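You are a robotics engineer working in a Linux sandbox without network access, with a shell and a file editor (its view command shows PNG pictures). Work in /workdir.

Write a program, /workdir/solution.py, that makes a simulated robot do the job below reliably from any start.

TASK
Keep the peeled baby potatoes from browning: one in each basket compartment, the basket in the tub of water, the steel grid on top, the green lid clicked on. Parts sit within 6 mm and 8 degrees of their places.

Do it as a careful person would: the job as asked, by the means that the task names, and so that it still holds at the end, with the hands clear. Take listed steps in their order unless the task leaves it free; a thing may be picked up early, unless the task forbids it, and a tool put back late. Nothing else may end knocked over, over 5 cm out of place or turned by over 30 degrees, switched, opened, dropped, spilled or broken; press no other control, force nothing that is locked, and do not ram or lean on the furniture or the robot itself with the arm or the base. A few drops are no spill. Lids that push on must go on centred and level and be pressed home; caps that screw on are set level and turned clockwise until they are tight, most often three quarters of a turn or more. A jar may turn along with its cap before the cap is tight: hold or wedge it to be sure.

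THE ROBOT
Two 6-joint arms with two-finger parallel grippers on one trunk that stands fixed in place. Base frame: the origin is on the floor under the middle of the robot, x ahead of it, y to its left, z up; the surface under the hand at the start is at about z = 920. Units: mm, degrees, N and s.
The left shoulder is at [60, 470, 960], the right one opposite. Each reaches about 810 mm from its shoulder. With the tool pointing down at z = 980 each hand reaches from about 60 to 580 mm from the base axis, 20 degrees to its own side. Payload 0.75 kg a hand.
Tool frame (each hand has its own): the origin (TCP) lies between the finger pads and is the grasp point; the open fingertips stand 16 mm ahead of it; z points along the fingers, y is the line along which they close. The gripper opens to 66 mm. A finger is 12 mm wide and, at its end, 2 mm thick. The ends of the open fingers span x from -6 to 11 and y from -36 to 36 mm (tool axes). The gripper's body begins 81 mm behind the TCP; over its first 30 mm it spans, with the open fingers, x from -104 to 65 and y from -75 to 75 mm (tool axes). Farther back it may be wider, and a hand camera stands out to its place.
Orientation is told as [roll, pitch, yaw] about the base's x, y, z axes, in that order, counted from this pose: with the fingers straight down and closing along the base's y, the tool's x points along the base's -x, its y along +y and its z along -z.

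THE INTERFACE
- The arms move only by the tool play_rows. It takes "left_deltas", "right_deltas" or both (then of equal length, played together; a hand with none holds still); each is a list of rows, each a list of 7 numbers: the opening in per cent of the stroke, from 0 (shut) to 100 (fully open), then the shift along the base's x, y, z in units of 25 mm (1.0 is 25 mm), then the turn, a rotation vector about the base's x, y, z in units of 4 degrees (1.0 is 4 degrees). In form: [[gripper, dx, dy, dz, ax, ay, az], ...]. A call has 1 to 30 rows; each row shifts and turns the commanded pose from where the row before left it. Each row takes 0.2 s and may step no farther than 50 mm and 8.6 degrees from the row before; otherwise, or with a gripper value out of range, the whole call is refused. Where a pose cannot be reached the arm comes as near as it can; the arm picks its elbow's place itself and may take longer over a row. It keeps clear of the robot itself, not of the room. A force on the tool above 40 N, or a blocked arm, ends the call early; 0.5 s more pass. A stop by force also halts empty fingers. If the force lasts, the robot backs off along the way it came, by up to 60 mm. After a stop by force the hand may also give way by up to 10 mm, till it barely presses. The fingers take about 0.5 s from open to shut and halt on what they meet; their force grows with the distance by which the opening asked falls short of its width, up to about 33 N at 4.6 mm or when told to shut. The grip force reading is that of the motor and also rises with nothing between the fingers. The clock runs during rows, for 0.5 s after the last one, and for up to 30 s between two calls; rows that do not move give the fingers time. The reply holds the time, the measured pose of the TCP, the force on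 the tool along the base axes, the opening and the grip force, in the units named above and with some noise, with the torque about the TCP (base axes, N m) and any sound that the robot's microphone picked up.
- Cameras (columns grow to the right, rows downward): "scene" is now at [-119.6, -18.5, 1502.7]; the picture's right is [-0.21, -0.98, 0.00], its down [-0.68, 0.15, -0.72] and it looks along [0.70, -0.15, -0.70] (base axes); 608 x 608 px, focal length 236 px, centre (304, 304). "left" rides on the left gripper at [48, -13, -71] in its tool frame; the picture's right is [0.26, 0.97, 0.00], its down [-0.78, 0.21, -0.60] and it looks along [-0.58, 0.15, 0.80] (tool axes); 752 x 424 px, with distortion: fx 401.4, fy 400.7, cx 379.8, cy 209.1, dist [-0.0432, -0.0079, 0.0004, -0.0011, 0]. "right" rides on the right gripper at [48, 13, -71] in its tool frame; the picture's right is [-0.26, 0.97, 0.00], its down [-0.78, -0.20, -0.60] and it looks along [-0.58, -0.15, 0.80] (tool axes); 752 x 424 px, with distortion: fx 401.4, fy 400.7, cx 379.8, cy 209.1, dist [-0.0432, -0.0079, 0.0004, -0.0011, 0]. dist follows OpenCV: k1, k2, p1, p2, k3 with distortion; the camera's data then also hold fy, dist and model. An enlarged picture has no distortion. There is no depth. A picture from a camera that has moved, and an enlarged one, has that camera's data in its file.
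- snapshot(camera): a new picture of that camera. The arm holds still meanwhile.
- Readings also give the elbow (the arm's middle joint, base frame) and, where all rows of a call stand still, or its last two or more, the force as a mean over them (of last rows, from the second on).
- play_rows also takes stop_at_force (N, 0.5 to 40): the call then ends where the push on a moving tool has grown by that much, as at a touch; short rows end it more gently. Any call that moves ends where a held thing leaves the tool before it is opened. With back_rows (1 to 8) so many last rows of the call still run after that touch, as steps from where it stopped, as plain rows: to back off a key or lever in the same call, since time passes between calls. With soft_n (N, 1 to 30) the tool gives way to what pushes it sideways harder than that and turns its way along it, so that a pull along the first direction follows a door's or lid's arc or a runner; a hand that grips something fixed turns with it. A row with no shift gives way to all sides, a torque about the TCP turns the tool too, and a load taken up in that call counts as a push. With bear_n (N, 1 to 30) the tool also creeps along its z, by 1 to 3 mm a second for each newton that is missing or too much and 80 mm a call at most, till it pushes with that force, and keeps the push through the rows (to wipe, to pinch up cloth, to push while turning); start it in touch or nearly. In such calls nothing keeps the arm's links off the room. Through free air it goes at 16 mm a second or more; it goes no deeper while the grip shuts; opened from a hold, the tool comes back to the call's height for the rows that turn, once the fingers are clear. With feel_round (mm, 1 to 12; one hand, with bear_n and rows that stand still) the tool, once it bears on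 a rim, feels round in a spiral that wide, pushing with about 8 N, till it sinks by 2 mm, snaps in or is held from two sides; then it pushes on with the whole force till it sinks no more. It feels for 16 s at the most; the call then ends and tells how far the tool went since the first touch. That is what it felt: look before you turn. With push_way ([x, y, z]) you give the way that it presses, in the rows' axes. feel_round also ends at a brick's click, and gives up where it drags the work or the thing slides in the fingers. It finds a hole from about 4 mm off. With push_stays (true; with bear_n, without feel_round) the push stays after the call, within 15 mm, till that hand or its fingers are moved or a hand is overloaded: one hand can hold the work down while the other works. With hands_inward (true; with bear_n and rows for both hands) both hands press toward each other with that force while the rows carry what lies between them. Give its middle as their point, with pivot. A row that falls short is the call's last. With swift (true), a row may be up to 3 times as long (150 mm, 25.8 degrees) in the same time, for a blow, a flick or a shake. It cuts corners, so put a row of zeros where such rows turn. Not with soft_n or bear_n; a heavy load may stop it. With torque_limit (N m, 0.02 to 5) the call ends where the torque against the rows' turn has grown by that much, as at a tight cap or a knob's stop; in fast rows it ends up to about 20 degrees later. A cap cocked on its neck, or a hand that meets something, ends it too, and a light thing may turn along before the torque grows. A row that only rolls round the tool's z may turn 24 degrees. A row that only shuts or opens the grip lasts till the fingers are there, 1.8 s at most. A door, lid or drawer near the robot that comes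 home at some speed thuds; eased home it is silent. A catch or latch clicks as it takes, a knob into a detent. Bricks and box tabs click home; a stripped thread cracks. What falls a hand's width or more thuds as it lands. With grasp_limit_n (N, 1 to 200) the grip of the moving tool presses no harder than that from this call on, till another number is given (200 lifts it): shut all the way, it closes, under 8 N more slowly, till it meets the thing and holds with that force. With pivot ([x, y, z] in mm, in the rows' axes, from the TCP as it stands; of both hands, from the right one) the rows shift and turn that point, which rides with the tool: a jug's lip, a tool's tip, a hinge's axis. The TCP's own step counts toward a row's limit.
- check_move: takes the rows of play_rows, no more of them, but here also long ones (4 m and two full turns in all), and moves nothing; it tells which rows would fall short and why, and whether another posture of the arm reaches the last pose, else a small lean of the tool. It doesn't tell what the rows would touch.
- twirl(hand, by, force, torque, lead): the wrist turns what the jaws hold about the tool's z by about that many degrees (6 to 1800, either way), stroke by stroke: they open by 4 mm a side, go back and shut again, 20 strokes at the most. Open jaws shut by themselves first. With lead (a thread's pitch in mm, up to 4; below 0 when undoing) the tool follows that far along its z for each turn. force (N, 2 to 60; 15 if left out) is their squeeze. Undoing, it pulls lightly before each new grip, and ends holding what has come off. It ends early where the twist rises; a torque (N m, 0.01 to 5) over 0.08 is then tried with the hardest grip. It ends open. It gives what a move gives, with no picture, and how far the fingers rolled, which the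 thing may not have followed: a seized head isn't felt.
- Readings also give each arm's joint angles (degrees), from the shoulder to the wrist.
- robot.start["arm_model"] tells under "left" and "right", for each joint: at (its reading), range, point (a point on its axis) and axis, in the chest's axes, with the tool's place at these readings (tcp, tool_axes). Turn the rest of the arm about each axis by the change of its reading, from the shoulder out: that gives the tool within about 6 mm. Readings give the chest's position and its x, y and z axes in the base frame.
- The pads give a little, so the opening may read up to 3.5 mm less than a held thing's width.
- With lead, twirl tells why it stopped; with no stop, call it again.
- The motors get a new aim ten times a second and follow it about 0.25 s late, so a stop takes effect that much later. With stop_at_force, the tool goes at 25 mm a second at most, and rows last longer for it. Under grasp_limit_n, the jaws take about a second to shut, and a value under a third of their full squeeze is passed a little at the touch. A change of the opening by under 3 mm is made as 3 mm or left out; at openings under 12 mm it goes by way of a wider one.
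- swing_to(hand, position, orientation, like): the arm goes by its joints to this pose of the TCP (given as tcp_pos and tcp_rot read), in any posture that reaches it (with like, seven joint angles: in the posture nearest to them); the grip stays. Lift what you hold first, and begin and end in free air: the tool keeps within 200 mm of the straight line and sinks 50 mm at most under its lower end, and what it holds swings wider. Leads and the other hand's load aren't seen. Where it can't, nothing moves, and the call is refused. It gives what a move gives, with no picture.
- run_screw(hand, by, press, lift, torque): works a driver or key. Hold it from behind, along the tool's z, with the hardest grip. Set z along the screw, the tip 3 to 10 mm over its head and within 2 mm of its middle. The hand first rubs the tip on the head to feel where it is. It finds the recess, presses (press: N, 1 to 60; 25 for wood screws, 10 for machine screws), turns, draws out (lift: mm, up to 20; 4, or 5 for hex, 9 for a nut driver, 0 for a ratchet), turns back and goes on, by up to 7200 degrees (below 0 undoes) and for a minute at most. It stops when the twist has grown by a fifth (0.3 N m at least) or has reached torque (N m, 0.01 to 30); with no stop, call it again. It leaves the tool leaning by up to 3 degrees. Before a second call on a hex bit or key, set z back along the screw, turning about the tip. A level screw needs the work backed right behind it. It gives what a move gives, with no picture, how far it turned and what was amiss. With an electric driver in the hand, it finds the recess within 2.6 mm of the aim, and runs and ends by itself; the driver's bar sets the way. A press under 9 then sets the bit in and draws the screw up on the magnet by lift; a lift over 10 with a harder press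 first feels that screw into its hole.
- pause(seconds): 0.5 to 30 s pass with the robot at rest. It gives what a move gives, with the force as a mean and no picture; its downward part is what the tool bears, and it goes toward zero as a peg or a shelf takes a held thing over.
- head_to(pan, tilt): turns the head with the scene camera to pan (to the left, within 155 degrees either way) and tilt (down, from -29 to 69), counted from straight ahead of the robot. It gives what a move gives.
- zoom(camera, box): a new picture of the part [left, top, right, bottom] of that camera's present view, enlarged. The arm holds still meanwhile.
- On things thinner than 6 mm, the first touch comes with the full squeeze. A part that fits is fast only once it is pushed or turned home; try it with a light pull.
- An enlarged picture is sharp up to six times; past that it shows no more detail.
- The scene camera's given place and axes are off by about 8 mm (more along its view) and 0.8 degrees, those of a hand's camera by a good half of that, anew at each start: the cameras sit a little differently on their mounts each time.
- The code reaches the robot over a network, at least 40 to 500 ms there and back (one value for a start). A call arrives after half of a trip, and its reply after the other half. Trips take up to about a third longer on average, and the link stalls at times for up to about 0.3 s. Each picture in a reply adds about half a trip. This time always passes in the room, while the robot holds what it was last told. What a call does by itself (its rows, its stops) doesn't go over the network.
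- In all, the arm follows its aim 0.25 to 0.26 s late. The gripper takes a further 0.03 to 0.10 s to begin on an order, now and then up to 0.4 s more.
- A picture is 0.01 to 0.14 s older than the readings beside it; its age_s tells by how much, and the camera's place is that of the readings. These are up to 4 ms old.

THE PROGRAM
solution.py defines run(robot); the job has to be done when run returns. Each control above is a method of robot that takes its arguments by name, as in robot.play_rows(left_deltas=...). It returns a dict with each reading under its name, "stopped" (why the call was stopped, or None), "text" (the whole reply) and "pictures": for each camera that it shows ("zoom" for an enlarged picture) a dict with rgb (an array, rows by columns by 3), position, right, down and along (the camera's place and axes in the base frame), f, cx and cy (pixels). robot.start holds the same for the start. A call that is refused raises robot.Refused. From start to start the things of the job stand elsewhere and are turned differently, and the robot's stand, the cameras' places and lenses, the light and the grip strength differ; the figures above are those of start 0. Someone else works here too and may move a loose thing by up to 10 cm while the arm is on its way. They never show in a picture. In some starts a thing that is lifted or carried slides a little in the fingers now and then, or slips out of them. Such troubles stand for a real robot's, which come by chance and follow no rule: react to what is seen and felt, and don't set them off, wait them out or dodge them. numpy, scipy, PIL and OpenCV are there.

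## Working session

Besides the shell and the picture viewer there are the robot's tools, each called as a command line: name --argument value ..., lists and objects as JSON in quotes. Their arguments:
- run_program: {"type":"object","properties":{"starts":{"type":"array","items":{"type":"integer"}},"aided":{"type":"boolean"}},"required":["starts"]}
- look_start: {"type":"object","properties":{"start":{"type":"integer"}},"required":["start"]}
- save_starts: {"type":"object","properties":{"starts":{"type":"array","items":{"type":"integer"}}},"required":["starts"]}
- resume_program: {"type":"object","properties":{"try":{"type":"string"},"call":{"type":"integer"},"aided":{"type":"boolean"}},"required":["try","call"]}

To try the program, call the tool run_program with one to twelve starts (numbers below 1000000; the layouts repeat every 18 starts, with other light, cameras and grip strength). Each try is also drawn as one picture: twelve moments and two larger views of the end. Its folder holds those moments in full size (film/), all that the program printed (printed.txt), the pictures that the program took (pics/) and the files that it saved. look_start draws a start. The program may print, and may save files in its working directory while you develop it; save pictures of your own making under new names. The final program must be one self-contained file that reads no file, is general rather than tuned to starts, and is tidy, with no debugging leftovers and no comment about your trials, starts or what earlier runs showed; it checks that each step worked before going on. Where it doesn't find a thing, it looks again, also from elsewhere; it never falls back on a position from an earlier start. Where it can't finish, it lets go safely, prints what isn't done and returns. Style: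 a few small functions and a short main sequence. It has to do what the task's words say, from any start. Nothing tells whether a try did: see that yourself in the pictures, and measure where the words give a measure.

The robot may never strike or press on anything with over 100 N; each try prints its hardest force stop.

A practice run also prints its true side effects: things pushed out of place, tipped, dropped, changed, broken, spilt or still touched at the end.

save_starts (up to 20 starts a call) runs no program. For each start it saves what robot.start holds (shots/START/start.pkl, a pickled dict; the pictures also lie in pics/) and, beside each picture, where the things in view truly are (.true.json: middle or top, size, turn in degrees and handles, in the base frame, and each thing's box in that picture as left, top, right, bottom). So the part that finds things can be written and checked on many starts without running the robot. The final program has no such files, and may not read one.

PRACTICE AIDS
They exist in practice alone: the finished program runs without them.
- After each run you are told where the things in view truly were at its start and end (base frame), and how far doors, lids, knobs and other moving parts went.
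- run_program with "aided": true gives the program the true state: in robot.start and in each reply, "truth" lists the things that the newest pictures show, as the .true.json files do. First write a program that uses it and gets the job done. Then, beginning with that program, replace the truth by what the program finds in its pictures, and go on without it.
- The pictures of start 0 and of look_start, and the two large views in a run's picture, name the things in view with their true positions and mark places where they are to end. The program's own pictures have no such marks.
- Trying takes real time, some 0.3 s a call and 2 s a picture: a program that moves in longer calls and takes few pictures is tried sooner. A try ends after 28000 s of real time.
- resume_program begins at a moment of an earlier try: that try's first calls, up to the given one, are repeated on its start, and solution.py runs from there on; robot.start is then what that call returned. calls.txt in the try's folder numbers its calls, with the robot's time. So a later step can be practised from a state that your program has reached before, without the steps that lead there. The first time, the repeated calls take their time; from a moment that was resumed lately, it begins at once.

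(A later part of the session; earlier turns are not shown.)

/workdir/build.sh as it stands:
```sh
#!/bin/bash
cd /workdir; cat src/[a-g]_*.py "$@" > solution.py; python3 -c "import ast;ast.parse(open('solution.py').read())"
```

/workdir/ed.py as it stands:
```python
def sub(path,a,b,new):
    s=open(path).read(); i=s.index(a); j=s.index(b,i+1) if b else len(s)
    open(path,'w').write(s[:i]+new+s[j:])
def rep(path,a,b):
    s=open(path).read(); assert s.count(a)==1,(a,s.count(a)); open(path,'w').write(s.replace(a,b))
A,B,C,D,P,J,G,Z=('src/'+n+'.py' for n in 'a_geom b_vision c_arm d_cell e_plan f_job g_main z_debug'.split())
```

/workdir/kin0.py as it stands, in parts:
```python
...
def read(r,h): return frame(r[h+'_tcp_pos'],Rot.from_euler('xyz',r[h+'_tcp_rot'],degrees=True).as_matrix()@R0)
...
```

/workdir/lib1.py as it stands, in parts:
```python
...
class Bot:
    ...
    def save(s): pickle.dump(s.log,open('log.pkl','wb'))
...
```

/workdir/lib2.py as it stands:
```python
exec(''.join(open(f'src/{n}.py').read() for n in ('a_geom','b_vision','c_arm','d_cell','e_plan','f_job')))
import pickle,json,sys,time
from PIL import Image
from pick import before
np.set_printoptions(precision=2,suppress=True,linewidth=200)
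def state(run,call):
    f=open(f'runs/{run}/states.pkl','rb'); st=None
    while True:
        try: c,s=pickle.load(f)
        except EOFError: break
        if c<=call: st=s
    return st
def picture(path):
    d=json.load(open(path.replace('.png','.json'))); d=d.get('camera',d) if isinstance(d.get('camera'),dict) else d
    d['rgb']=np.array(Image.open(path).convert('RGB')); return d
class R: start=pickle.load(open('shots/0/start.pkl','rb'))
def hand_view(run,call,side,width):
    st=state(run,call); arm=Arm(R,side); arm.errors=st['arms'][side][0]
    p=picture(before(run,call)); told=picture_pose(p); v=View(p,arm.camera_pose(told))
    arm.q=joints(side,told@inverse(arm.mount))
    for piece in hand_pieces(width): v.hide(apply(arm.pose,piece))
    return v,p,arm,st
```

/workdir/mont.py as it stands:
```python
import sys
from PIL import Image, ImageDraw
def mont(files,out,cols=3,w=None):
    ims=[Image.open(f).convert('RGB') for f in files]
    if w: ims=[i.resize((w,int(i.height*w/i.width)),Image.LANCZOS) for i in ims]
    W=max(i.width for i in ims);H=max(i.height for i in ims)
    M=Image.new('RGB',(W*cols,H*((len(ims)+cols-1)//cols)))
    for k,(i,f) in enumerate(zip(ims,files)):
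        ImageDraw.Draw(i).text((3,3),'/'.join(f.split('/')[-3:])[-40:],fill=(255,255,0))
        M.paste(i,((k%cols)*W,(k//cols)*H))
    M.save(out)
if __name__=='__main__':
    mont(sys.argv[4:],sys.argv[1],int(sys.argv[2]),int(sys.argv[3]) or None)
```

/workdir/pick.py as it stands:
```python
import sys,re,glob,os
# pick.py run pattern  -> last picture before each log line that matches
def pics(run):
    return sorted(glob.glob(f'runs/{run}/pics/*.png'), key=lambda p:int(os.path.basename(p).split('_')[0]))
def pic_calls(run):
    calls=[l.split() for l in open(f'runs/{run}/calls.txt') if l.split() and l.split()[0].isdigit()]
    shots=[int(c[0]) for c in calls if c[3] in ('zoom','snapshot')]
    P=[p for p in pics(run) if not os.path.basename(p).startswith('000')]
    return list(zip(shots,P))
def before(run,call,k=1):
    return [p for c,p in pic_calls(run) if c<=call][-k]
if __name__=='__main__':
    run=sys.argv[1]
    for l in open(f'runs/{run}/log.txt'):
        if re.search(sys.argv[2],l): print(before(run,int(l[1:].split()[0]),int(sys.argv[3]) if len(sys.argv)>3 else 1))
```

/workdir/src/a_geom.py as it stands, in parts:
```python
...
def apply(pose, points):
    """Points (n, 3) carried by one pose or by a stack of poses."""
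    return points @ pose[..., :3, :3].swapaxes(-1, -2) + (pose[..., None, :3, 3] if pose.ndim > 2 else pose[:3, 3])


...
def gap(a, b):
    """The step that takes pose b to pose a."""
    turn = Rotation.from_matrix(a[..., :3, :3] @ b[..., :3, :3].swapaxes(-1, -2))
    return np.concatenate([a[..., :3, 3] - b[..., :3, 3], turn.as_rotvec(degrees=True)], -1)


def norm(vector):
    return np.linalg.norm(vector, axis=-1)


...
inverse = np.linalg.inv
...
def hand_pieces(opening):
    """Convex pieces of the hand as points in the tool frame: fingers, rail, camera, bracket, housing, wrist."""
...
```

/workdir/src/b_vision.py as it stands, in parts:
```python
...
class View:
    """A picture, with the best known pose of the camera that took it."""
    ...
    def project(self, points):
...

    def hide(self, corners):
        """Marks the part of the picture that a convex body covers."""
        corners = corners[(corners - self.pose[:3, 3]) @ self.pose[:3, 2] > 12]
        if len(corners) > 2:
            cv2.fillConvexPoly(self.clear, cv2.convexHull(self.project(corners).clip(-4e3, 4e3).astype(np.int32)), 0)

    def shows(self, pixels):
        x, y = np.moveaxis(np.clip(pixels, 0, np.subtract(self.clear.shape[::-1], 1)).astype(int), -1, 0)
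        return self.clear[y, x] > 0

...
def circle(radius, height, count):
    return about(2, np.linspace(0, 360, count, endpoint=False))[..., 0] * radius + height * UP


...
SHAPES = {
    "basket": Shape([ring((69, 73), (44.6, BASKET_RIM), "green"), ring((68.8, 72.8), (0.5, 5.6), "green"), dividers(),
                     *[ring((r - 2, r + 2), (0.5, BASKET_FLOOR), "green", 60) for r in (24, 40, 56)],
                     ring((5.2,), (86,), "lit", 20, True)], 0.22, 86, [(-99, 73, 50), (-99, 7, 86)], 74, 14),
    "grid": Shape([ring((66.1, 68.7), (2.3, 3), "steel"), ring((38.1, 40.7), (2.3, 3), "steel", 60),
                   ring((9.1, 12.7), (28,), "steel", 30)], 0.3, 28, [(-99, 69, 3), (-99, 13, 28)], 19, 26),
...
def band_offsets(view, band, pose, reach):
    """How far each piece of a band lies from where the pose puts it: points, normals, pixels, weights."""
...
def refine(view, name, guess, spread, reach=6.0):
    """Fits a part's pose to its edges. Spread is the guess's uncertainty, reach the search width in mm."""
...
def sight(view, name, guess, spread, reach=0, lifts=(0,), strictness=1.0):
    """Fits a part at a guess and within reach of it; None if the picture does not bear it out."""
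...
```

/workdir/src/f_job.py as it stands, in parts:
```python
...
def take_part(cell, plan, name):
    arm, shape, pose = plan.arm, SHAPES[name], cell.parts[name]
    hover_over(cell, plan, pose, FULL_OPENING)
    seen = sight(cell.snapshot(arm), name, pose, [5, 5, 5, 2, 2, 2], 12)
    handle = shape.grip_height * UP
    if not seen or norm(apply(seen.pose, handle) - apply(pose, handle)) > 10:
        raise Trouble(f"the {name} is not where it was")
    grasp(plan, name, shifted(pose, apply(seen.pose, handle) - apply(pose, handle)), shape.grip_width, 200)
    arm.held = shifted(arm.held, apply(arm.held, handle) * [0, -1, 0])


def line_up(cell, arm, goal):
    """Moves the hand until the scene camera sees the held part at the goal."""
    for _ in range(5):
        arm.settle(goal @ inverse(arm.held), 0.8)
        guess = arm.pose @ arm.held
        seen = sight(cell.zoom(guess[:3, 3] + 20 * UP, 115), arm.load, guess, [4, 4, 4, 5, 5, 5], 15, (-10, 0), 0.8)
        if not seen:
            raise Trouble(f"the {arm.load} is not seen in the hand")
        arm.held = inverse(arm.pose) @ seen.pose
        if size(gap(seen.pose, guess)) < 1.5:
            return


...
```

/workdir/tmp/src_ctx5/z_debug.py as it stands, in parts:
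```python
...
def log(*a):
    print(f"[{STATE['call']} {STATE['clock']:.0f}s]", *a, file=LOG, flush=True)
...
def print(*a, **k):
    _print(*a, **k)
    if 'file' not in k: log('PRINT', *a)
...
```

```bash
cd /workdir; for s in 141; do echo == $s; grep -B5 -A0 "PRINT Starting" runs/014_start$s/log.txt | grep -v "settle\|TROUBLE" | cut -c1-215;  grep "look_again" runs/014_start$s/log.txt | awk '$6>3' | cut -c1-150; done
```

```text
== 141
[254 438s] look_again tub moved 0.1 [ 395.3 -147.2  919.9] tilt 0.1 yaw 0 (1 calls 1.7s)
[254 438s] plan_step cost 0.7 right [-1.3 -2.2 79.4] lean 25 to 60 x -120 open 44 end [ 395.3 -147.2  926. ] tilt 0.0 yaw -0 (0 calls 0.3s)
[255 448s] swing right [ 292.9  -25.2 1065.6] lean 25 to 59 x -120 q [65. 13. 74. -4. 66.  3.] miss [-1.6 -1.6 -2.4 -0.  -0.1 -0.1] (1 calls 8.3s)
[256 448s] sight basket none (0 calls 0.1s)
[256 448s] PRINT Starting the step anew: the basket is not where it was.
--
[270 465s] look_again tub moved 0.1 [ 395.2 -147.3  920. ] tilt 0.1 yaw 0 (1 calls 1.5s)
[270 465s] plan_step cost 0.7 right [-0.9 -2.4 79.4] lean 25 to 70 x -110 open 44 end [ 395.2 -147.3  926. ] tilt 0.0 yaw -0 (0 calls 0.4s)
[271 475s] swing right [ 297.6  -27.4 1065.7] lean 25 to 69 x -110 q [ 62.  14.  74.   1.  67. -11.] miss [-3.2 -1.7 -3.   0.2  0.   0.1] (1 calls 7.9s)
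[273 476s] sight basket none (0 calls 0.1s)
[273 476s] PRINT Starting the step anew: the basket is not where it was.
--
[287 494s] look_again tub moved 0.2 [ 395.1 -147.3  920. ] tilt 0.1 yaw 0 (1 calls 1.7s)
[287 494s] plan_step cost 0.7 right [-0.4 -2.5 79.4] lean 25 to 80 x -100 open 44 end [ 395.1 -147.3  926. ] tilt 0.0 yaw -0 (0 calls 0.4s)
[288 504s] swing right [ 302.7  -28.8 1065.7] lean 25 to 79 x -100 q [ 60.  14.  73.   7.  68. -24.] miss [-0.6 -0.7 -1.8  0.1  0.2  0.1] (1 calls 6.3s)
[289 504s] sight basket none (0 calls 0.1s)
[289 504s] PRINT Starting the step anew: the basket is not where it was.
--
[372 626s] grip left width 24.2 (1 calls 3.4s)
[372 626s] grasp cost 5.9 left [-1.5  0.5 24.8] lean 15 to -20 x -20 open 56 end [310.2  32.8 927.9] tilt 0.0 yaw 0 held [-4.9 -0.7 24.3] (7 calls 16.0s)
[373 628s] STOPPED stopped in row 4 (left hand): the held thing left the tool; the commanded pose is now the measured one
[373 628s] PRINT Starting the step anew: the left arm stopped: stopped in row 4 (left hand): the held thing left the tool; the commanded pose is now the measured one.
--
[433 718s] look_again grid moved 0.8 [311.6  32.4 928.1] tilt 0.1 yaw -0 (1 calls 1.5s)
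[433 718s] plan_step cost 0.5 right [-1.8 -1.  24.6] lean 20 to 30 x -150 open 56 end [ 397.  -148.6  975.6] tilt 0.0 yaw -0 (0 calls 0.5s)
[435 728s] swing right [ 290.5   20.4 1013.8] lean 20 to 30 x -150 q [ 71.  28.  61. -15.  75.  40.] miss [ 0.4  0.1 -0.5 -0.4 -0.2 -0.1] (2 calls 11.1s)
[436 728s] sight grid none (0 calls 0.1s)
[436 728s] PRINT Starting the step anew: the grid is not where it was.
--
[460 770s] grasp cost 0.5 right [-1.6 -1.3 24.6] lean 20 to 40 x 40 open 56 end [ 397.  -148.6  975.6] tilt 0.0 yaw -15 held [-6.5  0.3 23.7] (7 calls 14.1s)
[461 772s] glide right [309.6  31.5 978.9] lean 20 to 41 x 40 miss [-1.4 -0.4  3.2  0.2  0.1  0.5] w 25.1 (1 calls 2.2s)
[462 774s] glide right [319.1  11.4 978.9] lean 20 to 39 x 38 miss [ 1.5  0.7  0.8  0.4 -0.4 -0.3] w 24.2 (1 calls 2.4s)
[463 775s] STOPPED stopped in row 4 (right hand): the held thing left the tool; the commanded pose is now the measured one
[463 775s] PRINT Starting the step anew: the right arm stopped: stopped in row 4 (right hand): the held thing left the tool; the commanded pose is now the measured one.
[388 651s] look_again grid moved 23.6 [456.7  35.1 920. ] tilt 0.0 yaw -0 (1 calls 1.3s)
[478 798s] look_again grid moved 58.2 [320.5  13.7 928.6] tilt 0.0 yaw -1 (1 calls 1.3s)
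```

```bash
cd /workdir && for s in 89 107 118 132; do echo == $s; grep -B6 -A0 "PRINT Starting" runs/014_start$s/log.txt | grep -v "settle\|TROUBLE" | cut -c1-215;  grep "look_again" runs/014_start$s/log.txt | awk '$6>3' | cut -c1-150; done
```

```text
== 89
[330 521s] sight grid match 0.85 [471.7 167.5 920. ] tilt 0.2 yaw 0 off [ 0.8 -0.1 -0.2 -0.1  0.1  0. ] sd [0.5 0.5 0.5 0.3 0.3] truth [(477, 154, 934, 0)] (0 calls 0.1s)
[336 528s] glide left [470.2 170.1 944.2] lean 30 to -60 x 120 miss [ 1.  -0.6 -0.3 -0.  -0.  -0.2] w 55.9 (6 calls 10.8s)
[337 529s] grip left width 0.0 (1 calls 2.2s)
[337 529s] PRINT Starting the step anew: the left hand closed to 0 mm, not on 26 mm.
[352 544s] look_again grid moved 79.9 [430.9 236.8 920.2] tilt 0.0 yaw 0 (4 calls 7.9s)
== 107
[329 605s] sight grid match 0.89 [469.4 143.1 920.2] tilt 0.1 yaw -0 off [-0.2 -0.   0.2 -0.   0.   0. ] sd [1.2 0.5 1.2 0.3 0.3] truth [(477, 154, 934, 0)] (0 calls 0.1s)
[329 605s] look_again grid moved 0.1 [469.6 143.2 920. ] tilt 0.1 yaw -0 (1 calls 1.8s)
[329 605s] plan_step cost 3.4 left [-1.5  2.6 24.2] lean 30 to -60 x 120 open 56 end [382.8 -49.  975.6] tilt 0.0 yaw -0 (0 calls 0.3s)
[330 615s] swing left [ 451.9  173.9 1000.5] lean 30 to -60 x 120 q [-29.  10.  93. -20.  52.  40.] miss [-1.2 -1.3 -0.1 -0.3 -0.1 -0.2] (1 calls 8.3s)
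[331 615s] sight grid none (0 calls 0.1s)
[331 615s] PRINT Starting the step anew: the grid is not where it was.
[346 633s] look_again grid moved 73.9 [467.8 217.1 920.2] tilt 0.0 yaw -0 (4 calls 9.0s)
== 118
[198 360s] glide left [507.9 256.5 998.5] lean 55 to -0 x -0 miss [ 0.2 -0.6 -0.1 -0.1  0.1 -0.1] w 43.0 (6 calls 6.0s)
[199 362s] grip left width 12.9 (1 calls 2.3s)
[199 362s] grasp cost 5.7 left [-4.9  0.  77.4] lean 55 to -0 x -0 open 44 end [450.1 -97.6 926. ] tilt 0.0 yaw -45 held [-61.3  -0.4  47.8] (7 calls 8.3s)
[200 364s] STOPPED stopped in row 4 (left hand): the held thing left the tool; the commanded pose is now the measured one
[200 364s] PRINT Starting the step anew: the left arm stopped: stopped in row 4 (left hand): the held thing left the tool; the commanded pose is now the measured one.
[216 386s] look_again basket moved 26.2 [512.1 257.9 919.9] tilt 0.1 yaw -0 (1 calls 1.9s)
== 132
[248 460s] glide right [ 316.5   -4.5 1009. ] lean 10 to 59 x -120 miss [ 0.4  0.8 -0.1 -0.1 -0.2 -0.1] w 44.0 (6 calls 9.0s)
[249 462s] grip right width 13.2 (1 calls 3.7s)
[249 462s] grasp cost 0.1 right [-0.5 -0.9 79.9] lean 10 to 60 x -120 open 44 end [ 401.3 -233.9  926. ] tilt 0.0 yaw -0 held [12.3 -0.5 78.1] (7 calls 12.7s)
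[250 464s] STOPPED stopped in row 4 (right hand): the held thing left the tool; the commanded pose is now the measured one
[250 464s] PRINT Starting the step anew: the right arm stopped: stopped in row 4 (right hand): the held thing left the tool; the commanded pose is now the measured one.
--
[330 588s] glide right [488.  -66.9 944.6] lean 20 to 40 x -140 miss [-0.9  0.2 -0.6  0.1 -0.1 -0.1] w 56.0 (6 calls 14.1s)
[331 589s] grip right width 25.4 (1 calls 3.0s)
[331 589s] grasp cost 2.7 right [-1.6 -1.3 24.6] lean 20 to 40 x -140 open 56 end [ 401.7 -233.2  975.6] tilt 0.0 yaw -0 held [ 9.   0.2 24.2] (7 calls 17.1s)
[332 591s] STOPPED stopped in row 4 (right hand): the held thing left the tool; the commanded pose is now the measured one
[332 591s] PRINT Starting the step anew: the right arm stopped: stopped in row 4 (right hand): the held thing left the tool; the commanded pose is now the measured one.
[84 187s] look_again basket moved 3.6 [457.1 104.7 920. ] tilt 0.1 yaw -1 (1 calls 2.2s)
[264 485s] look_again basket moved 23.9 [316.6  -4.3 928.2] tilt 0.1 yaw 0 (1 calls 2.2s)
[346 612s] look_again grid moved 27.2 [493.2 -64.5 920. ] tilt 0.0 yaw -0 (1 calls 1.8s)
```

```bash
cd /workdir && cat > t37.py <<'E'
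exec(open('lib2.py').read())
from mont import mont
files=[]
for run,call,side,name in eval(sys.argv[1]):
    v,p,arm,st=hand_view(run,call,side,66)
    pose=st['parts'][name]
    s=sight(v,name,pose,[5,5,5,2,2,2],12,strictness=0)
    s0=refine(v,name,pose,[5,5,5,2,2,2])
    print(call,name,'guess',pose[:3,3],'match',round(s.match,2),gap(s.pose,pose),'direct',round(s0.match,2),gap(s0.pose,pose))
    im=p['rgb'].copy()
    for b in SHAPES[name].bands:
        pts,n,off,w,seen=band_offsets(v,b,s.pose,3)
        print('   band',b.channel,len(w),seen.sum(),(np.minimum(2*w,1)*(abs(off)<1)).sum().round())
        for q,ww,o in zip(v.project(pts),w,off): cv2.circle(im,tuple(q.astype(int).tolist()),1,(0,0,255) if ww>0.3 and abs(o)<1 else (255,0,0),-1)
    f=f'tmp/v{len(files)}.png'; Image.fromarray(im).save(f); files.append(f)
mont(files,'tmp/m.png',2)
E
python3 t37.py "[('014_start141',256,'right','basket'),('014_start141',289,'right','basket'),('014_start141',436,'right','grid'),('014_start141',453,'right','grid')]"; grep -n "sight basket match" runs/014_start141/log.txt | sed -n '/\[30[0-9] /p' | cut -c1-200
```

```text
256 basket guess [309.75   1.62 928.23] match 0.2 [-1.97 -1.8   1.03  0.4   0.24  0.  ] direct 0.2 [-1.97 -1.8   1.03  0.4   0.24  0.  ]
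   band green 120 22 19.0
   band green 120 48 1.0
   band lit 64 18 15.0
   band green 60 4 0.0
   band green 60 18 0.0
   band green 60 22 1.0
   band lit 20 6 2.0
289 basket guess [308.46   0.61 927.32] match 0.17 [-0.34 -0.46  2.    0.74 -0.41 -0.59] direct 0.17 [-0.74 -1.24  2.31  0.11  0.06 -0.27]
   band green 120 22 17.0
   band green 120 42 1.0
   band lit 64 23 16.0
   band green 60 10 0.0
   band green 60 20 0.0
   band green 60 22 2.0
   band lit 20 0 0.0
436 grid guess [311.28  32.67 928.69] match 0.35 [ 0.18 -1.52  0.75  0.46  0.31 -0.  ] direct 0.35 [ 0.23 -1.51  0.74  0.49  0.25 -0.  ]
   band steel 120 18 10.0
   band steel 60 17 10.0
   band steel 30 11 9.0
453 grid guess [311.64  32.35 928.08] match 0.57 [-1.07  0.84  1.5  -0.14 -1.14  0.  ] direct 0.57 [-1.07  0.84  1.5  -0.14 -1.14  0.  ]
   band steel 120 43 38.0
   band steel 60 17 2.0
   band steel 30 14 8.0
265:[301 522s] sight basket match 0.39 [308.5   0.6 927.3] tilt 0.1 yaw -0 off [ 0. -0. -0. -0.  0. -0.] sd [0.8 0.4 0.9 0.3 0.3] truth [(307, 7, 971, 0)] (0 calls 0.1s)
273:[305 531s] sight basket match 0.44 [307.1   1.  930. ] tilt 0.3 yaw -0 off [-1.3  0.4  2.7  0.4  0.2  0. ] sd [0.5 0.5 0.6 0.4 0.3] truth [(307, 7, 971, 0)] (0 calls 0.1s)
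```

View /workdir/tmp/m.png

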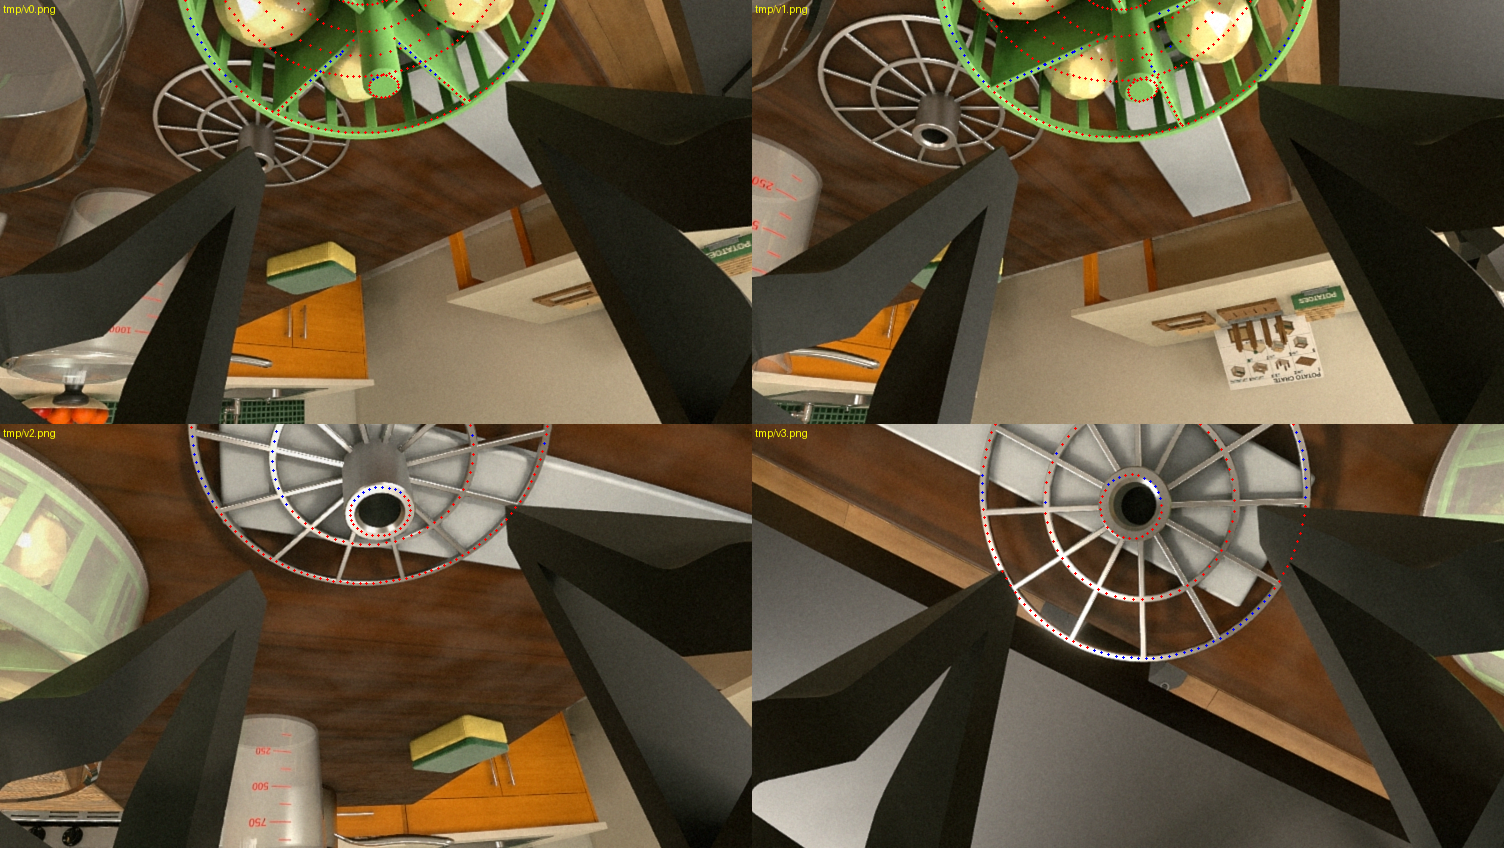

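```bash
cd /workdir && cat > t38.py <<'E'
exec(open('lib2.py').read())
from mont import mont
files=[]
for run,call,side,name in eval(sys.argv[1]):
    v,p,arm,st=hand_view(run,call,side,66)
    im=p['rgb'].copy(); im[v.clear==0]=im[v.clear==0]//2+np.uint8([100,0,0])
    f=f'tmp/v{len(files)}.png'; Image.fromarray(im).save(f); files.append(f)
    for k,piece in enumerate(hand_pieces(66)):
        w=View(p,v.pose); w.hide(apply(arm.pose,piece)); print(k,(w.clear==0).mean().round(2),end='; ')
    print()
mont(files,'tmp/m.png',2,600)
E
python3 t38.py "[('014_start141',256,'right','basket'),('014_start141',453,'right','grid')]"
```

```text
0 0.19; 1 0.17; 2 0.03; 3 0.34; 4 0.03; 5 0.03; 6 0.03; 
0 0.19; 1 0.17; 2 0.03; 3 0.34; 4 0.03; 5 0.03; 6 0.03; 
```

View /workdir/tmp/m.png

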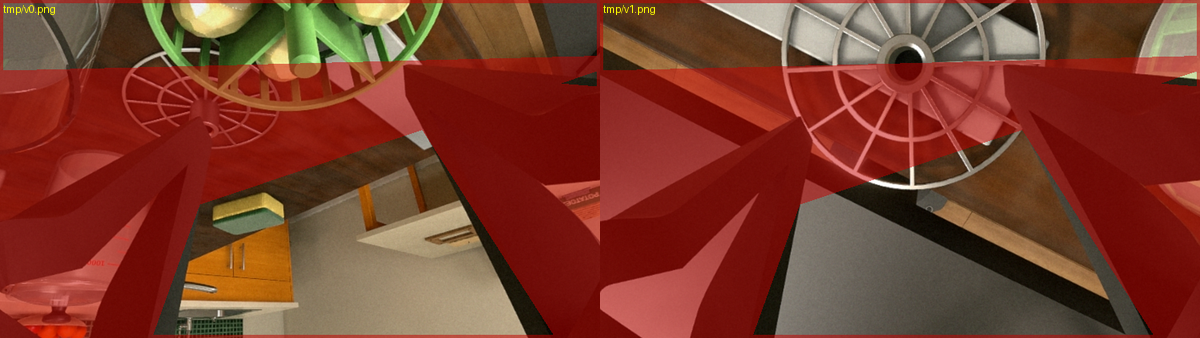

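```bash
cd /workdir && python3 - <<'E'
from ed import *
sub(B,"    def hide(","    def shows(",'''    def hide(self, corners):
        """Marks the part of the picture that a convex body covers, unless it is the camera's own housing."""
        local = apply(inverse(self.pose), corners)
        ahead = corners[local[:, 2] > 12]
        if len(ahead) > 2 and norm(local.mean(0)) > 38:
            cv2.fillConvexPoly(self.clear, cv2.convexHull(self.project(ahead).clip(-4e3, 4e3).astype(np.int32)), 0)

''')
E
python3 t37.py "[('014_start141',256,'right','basket'),('014_start141',289,'right','basket'),('014_start141',436,'right','grid'),('014_start141',453,'right','grid')]" | grep -v band
cat > t39.py <<'E'
# all close looks before taking a part
exec(open('lib2.py').read())
import re,glob
for run in sorted(glob.glob(sys.argv[1])):
    L=open(run+'/log.txt').read().splitlines(); out=[]
    for i,l in enumerate(L):
        m=re.match(r'\[(\d+) \d+s\] sight (basket|grid|lid) ',l)
        if m and ' settle ' in L[i-1] and ' swing ' in L[i-2] and 'look_again' not in L[i+1]:
            side=L[i-1].split()[3]; name=m[2]
            v,p,arm,st=hand_view(run[5:],int(m[1]),side,66)
            s=sight(v,name,st['parts'][name],[5,5,5,2,2,2],12,strictness=-9)
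            out.append(f"{name[0]}{s.match:.2f}({l.split()[5] if 'match' in l else '-'})")
    print(run[5:],*out)
E
python3 t39.py 'runs/01[34]_*'
```

```text
256 basket guess [309.75   1.62 928.23] match 0.44 [-1.99 -1.77  1.04  0.48  0.38  0.17] direct 0.44 [-1.99 -1.77  1.04  0.48  0.38  0.17]
289 basket guess [308.46   0.61 927.32] match 0.37 [-0.54 -0.67  1.94  0.59  0.52  0.18] direct 0.37 [-0.54 -0.67  1.94  0.59  0.52  0.18]
436 grid guess [311.28  32.67 928.69] match 0.6 [ 0.61 -1.59  0.44  0.62  0.54 -0.  ] direct 0.6 [ 0.62 -1.58  0.43  0.62  0.54 -0.  ]
453 grid guess [311.64  32.35 928.08] match 0.68 [-0.56  0.59  1.37  0.44  0.27 -0.  ] direct 0.68 [-0.56  0.59  1.37  0.44  0.27 -0.  ]
013_start102 b0.45(0.46) b0.37(0.36) g0.90(0.91) g0.53(0.53) l0.83(0.82)
013_start105 b0.32(0.32) g0.85(0.84) l0.86(0.86)
013_start107 b0.46(0.46) g0.85(0.86) l0.86(0.86)
013_start111 b0.35(0.35) g0.05(-) g0.06(0.92) l0.78(0.79)
013_start113 b0.50(0.50) g0.71(0.71) g0.04(0.73) l0.70(0.69)
013_start118 b0.34(0.34) g0.86(0.87) l0.84(0.84)
013_start122 b0.31(0.31) g0.85(0.86) g0.06(0.89) l0.66(0.66)
013_start76 b0.39(0.39) g0.88(0.88) l0.65(0.66)
013_start89
013_start91 b0.35(0.33) b0.35(0.34) b0.36(0.35) b0.35(0.35) b0.35(0.35) b0.36(0.36) b0.35(0.34) g0.11(0.82) l0.81(0.75)
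013_start92 b0.35(0.35) g0.88(0.88) g0.04(0.83) l0.80(0.80)
013_start94
014_start107 b0.48(0.48) g0.04(-) g0.05(0.77) l0.86(0.85)
014_start118 b0.39(0.39) b0.08(0.34) g0.85(0.86) l0.84(0.84)
014_start126 b0.44(0.44) b0.41(0.41) g0.67(0.67) l0.78(0.78)
014_start127 b0.43(0.43) b0.38(0.38) g0.78(0.79) l0.87(0.86)
014_start130 b0.34(0.34) g0.83(0.83) l0.65(0.65)
014_start132 b0.41(0.41) b0.42(0.42) b0.08(0.44) g0.80(0.80) g0.09(0.76) l0.78(0.78)
014_start137 b0.37(0.37) b0.42(0.42) g0.75(0.74) l0.82(0.82)
014_start141 b0.39(0.39) b0.44(-) b0.43(-) b0.37(-) b0.42(0.44) g0.77(0.78) g0.08(0.89) g0.60(-) g0.68(0.59) g0.03(0.31) l0.77(0.77)
014_start143 b0.50(0.50) g0.85(0.85) l0.86(0.87)
014_start89 b0.50(0.50) g0.85(0.85) g0.06(0.85) l0.64(0.64)
014_start91 b0.40(0.39) b0.42(0.42) g0.78(0.78) l0.81(0.77)
014_start94 b0.33(0.33) g0.87(0.87) l0.64(0.49)
```

```bash
cd /workdir && python3 - <<'E'
from ed import *
rep(J,"[5, 5, 5, 2, 2, 2], 12)","[5, 5, 5, 2, 2, 2], 12, strictness=0.8)")
rep(J,"15, (-10, 0), 0.8)","15, (-10, 0), strictness=0.8)")
E
cat > t40.py <<'E'
import re,glob,sys
for run in sorted(glob.glob(sys.argv[1])):
    try: L=open(run+'/log.txt').read().splitlines()
    except Exception: continue
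    g=None
    for i,l in enumerate(L):
        if ' grasp cost' in l: g=i
        if 'STOPPED' in l and 'left the tool' in l:
            c0,t0=map(int,re.match(r'\[(\d+) (\d+)s',L[g]).groups()); c1,t1=map(int,re.match(r'\[(\d+) (\d+)s',l).groups())
            ws=[x.split(' w ')[1].split()[0] for x in L[g:i] if ' w ' in x]
            nxt=[x for x in L[i:] if 'look_again' in x and 'tub' not in x][:1]
            print(run[5:],re.search(r'open \d+',L[g])[0],'calls',c1-c0,'s',t1-t0,L[g-1].split()[-5],ws,nxt[0][10:90] if nxt else '')
E
python3 t40.py 'runs/0*'
```

```text
009_start14 open 44 calls 4 s 6 width []  look_again basket moved 113.8 [398.8 114.7 928.3] tilt 0.1 yaw -2 (4 calls 8.6s
011_start77 open 44 calls 11 s 16 width ['13.0', '13.0', '13.0', '12.8', '11.7']  look_again basket moved 239.9 [480.2 256.5 934.9] tilt 11.6 yaw -6 (4 calls 8.4
011_start77 open 44 calls 12 s 17 width ['13.0', '13.0', '13.0', '12.8', '12.1']  look_again basket moved 206.5 [467.1 218.9 936.1] tilt 13.1 yaw 36 (4 calls 7.3
011_start83 open 56 calls 2 s 3 width []  look_again grid moved 36.6 [500.7 -65.2 920.2] tilt 0.1 yaw 0 (4 calls 6.2s)
011_start89 open 44 calls 4 s 6 width ['13.2', '13.2', '13.2']  look_again basket moved 20.0 [422.1 283.1 966.8] tilt 1.2 yaw 1 (1 calls 1.4s)
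013_start113 open 56 calls 2 s 4 width []  look_again grid moved 51.8 [516.5 177.2 920. ] tilt 0.1 yaw 0 (1 calls 1.4s)
013_start122 open 56 calls 3 s 5 width ['24.2']  look_again grid moved 75.5 [584.5 146.5 920.2] tilt 0.0 yaw -1 (1 calls 1.2s)
013_start92 open 56 calls 5 s 8 width ['24.3']  look_again grid moved 124.0 [487.7  65.9 920.2] tilt 0.0 yaw 2 (1 calls 1.5s)
014_start118 open 44 calls 1 s 2 width []  look_again basket moved 26.2 [512.1 257.9 919.9] tilt 0.1 yaw -0 (1 calls 1.9s)
014_start132 open 44 calls 1 s 2 width []  look_again basket moved 23.9 [316.6  -4.3 928.2] tilt 0.1 yaw 0 (1 calls 2.2s)
014_start132 open 56 calls 1 s 2 width []  look_again grid moved 27.2 [493.2 -64.5 920. ] tilt 0.0 yaw -0 (1 calls 1.8s)
014_start141 open 56 calls 1 s 2 width []  look_again grid moved 23.6 [456.7  35.1 920. ] tilt 0.0 yaw -0 (1 calls 1.3s)
014_start141 open 56 calls 3 s 5 width ['25.1', '24.2']  look_again grid moved 58.2 [320.5  13.7 928.6] tilt 0.0 yaw -1 (1 calls 1.3s)
```

```bash
cd /workdir && ./build.sh src/z_debug.py; python3 -c "
print([(s,s%18) for s in (144,145,148,149,150,152,155,156,158,159,160,161)])"
```

```text
[(144, 0), (145, 1), (148, 4), (149, 5), (150, 6), (152, 8), (155, 11), (156, 12), (158, 14), (159, 15), (160, 16), (161, 17)]
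```

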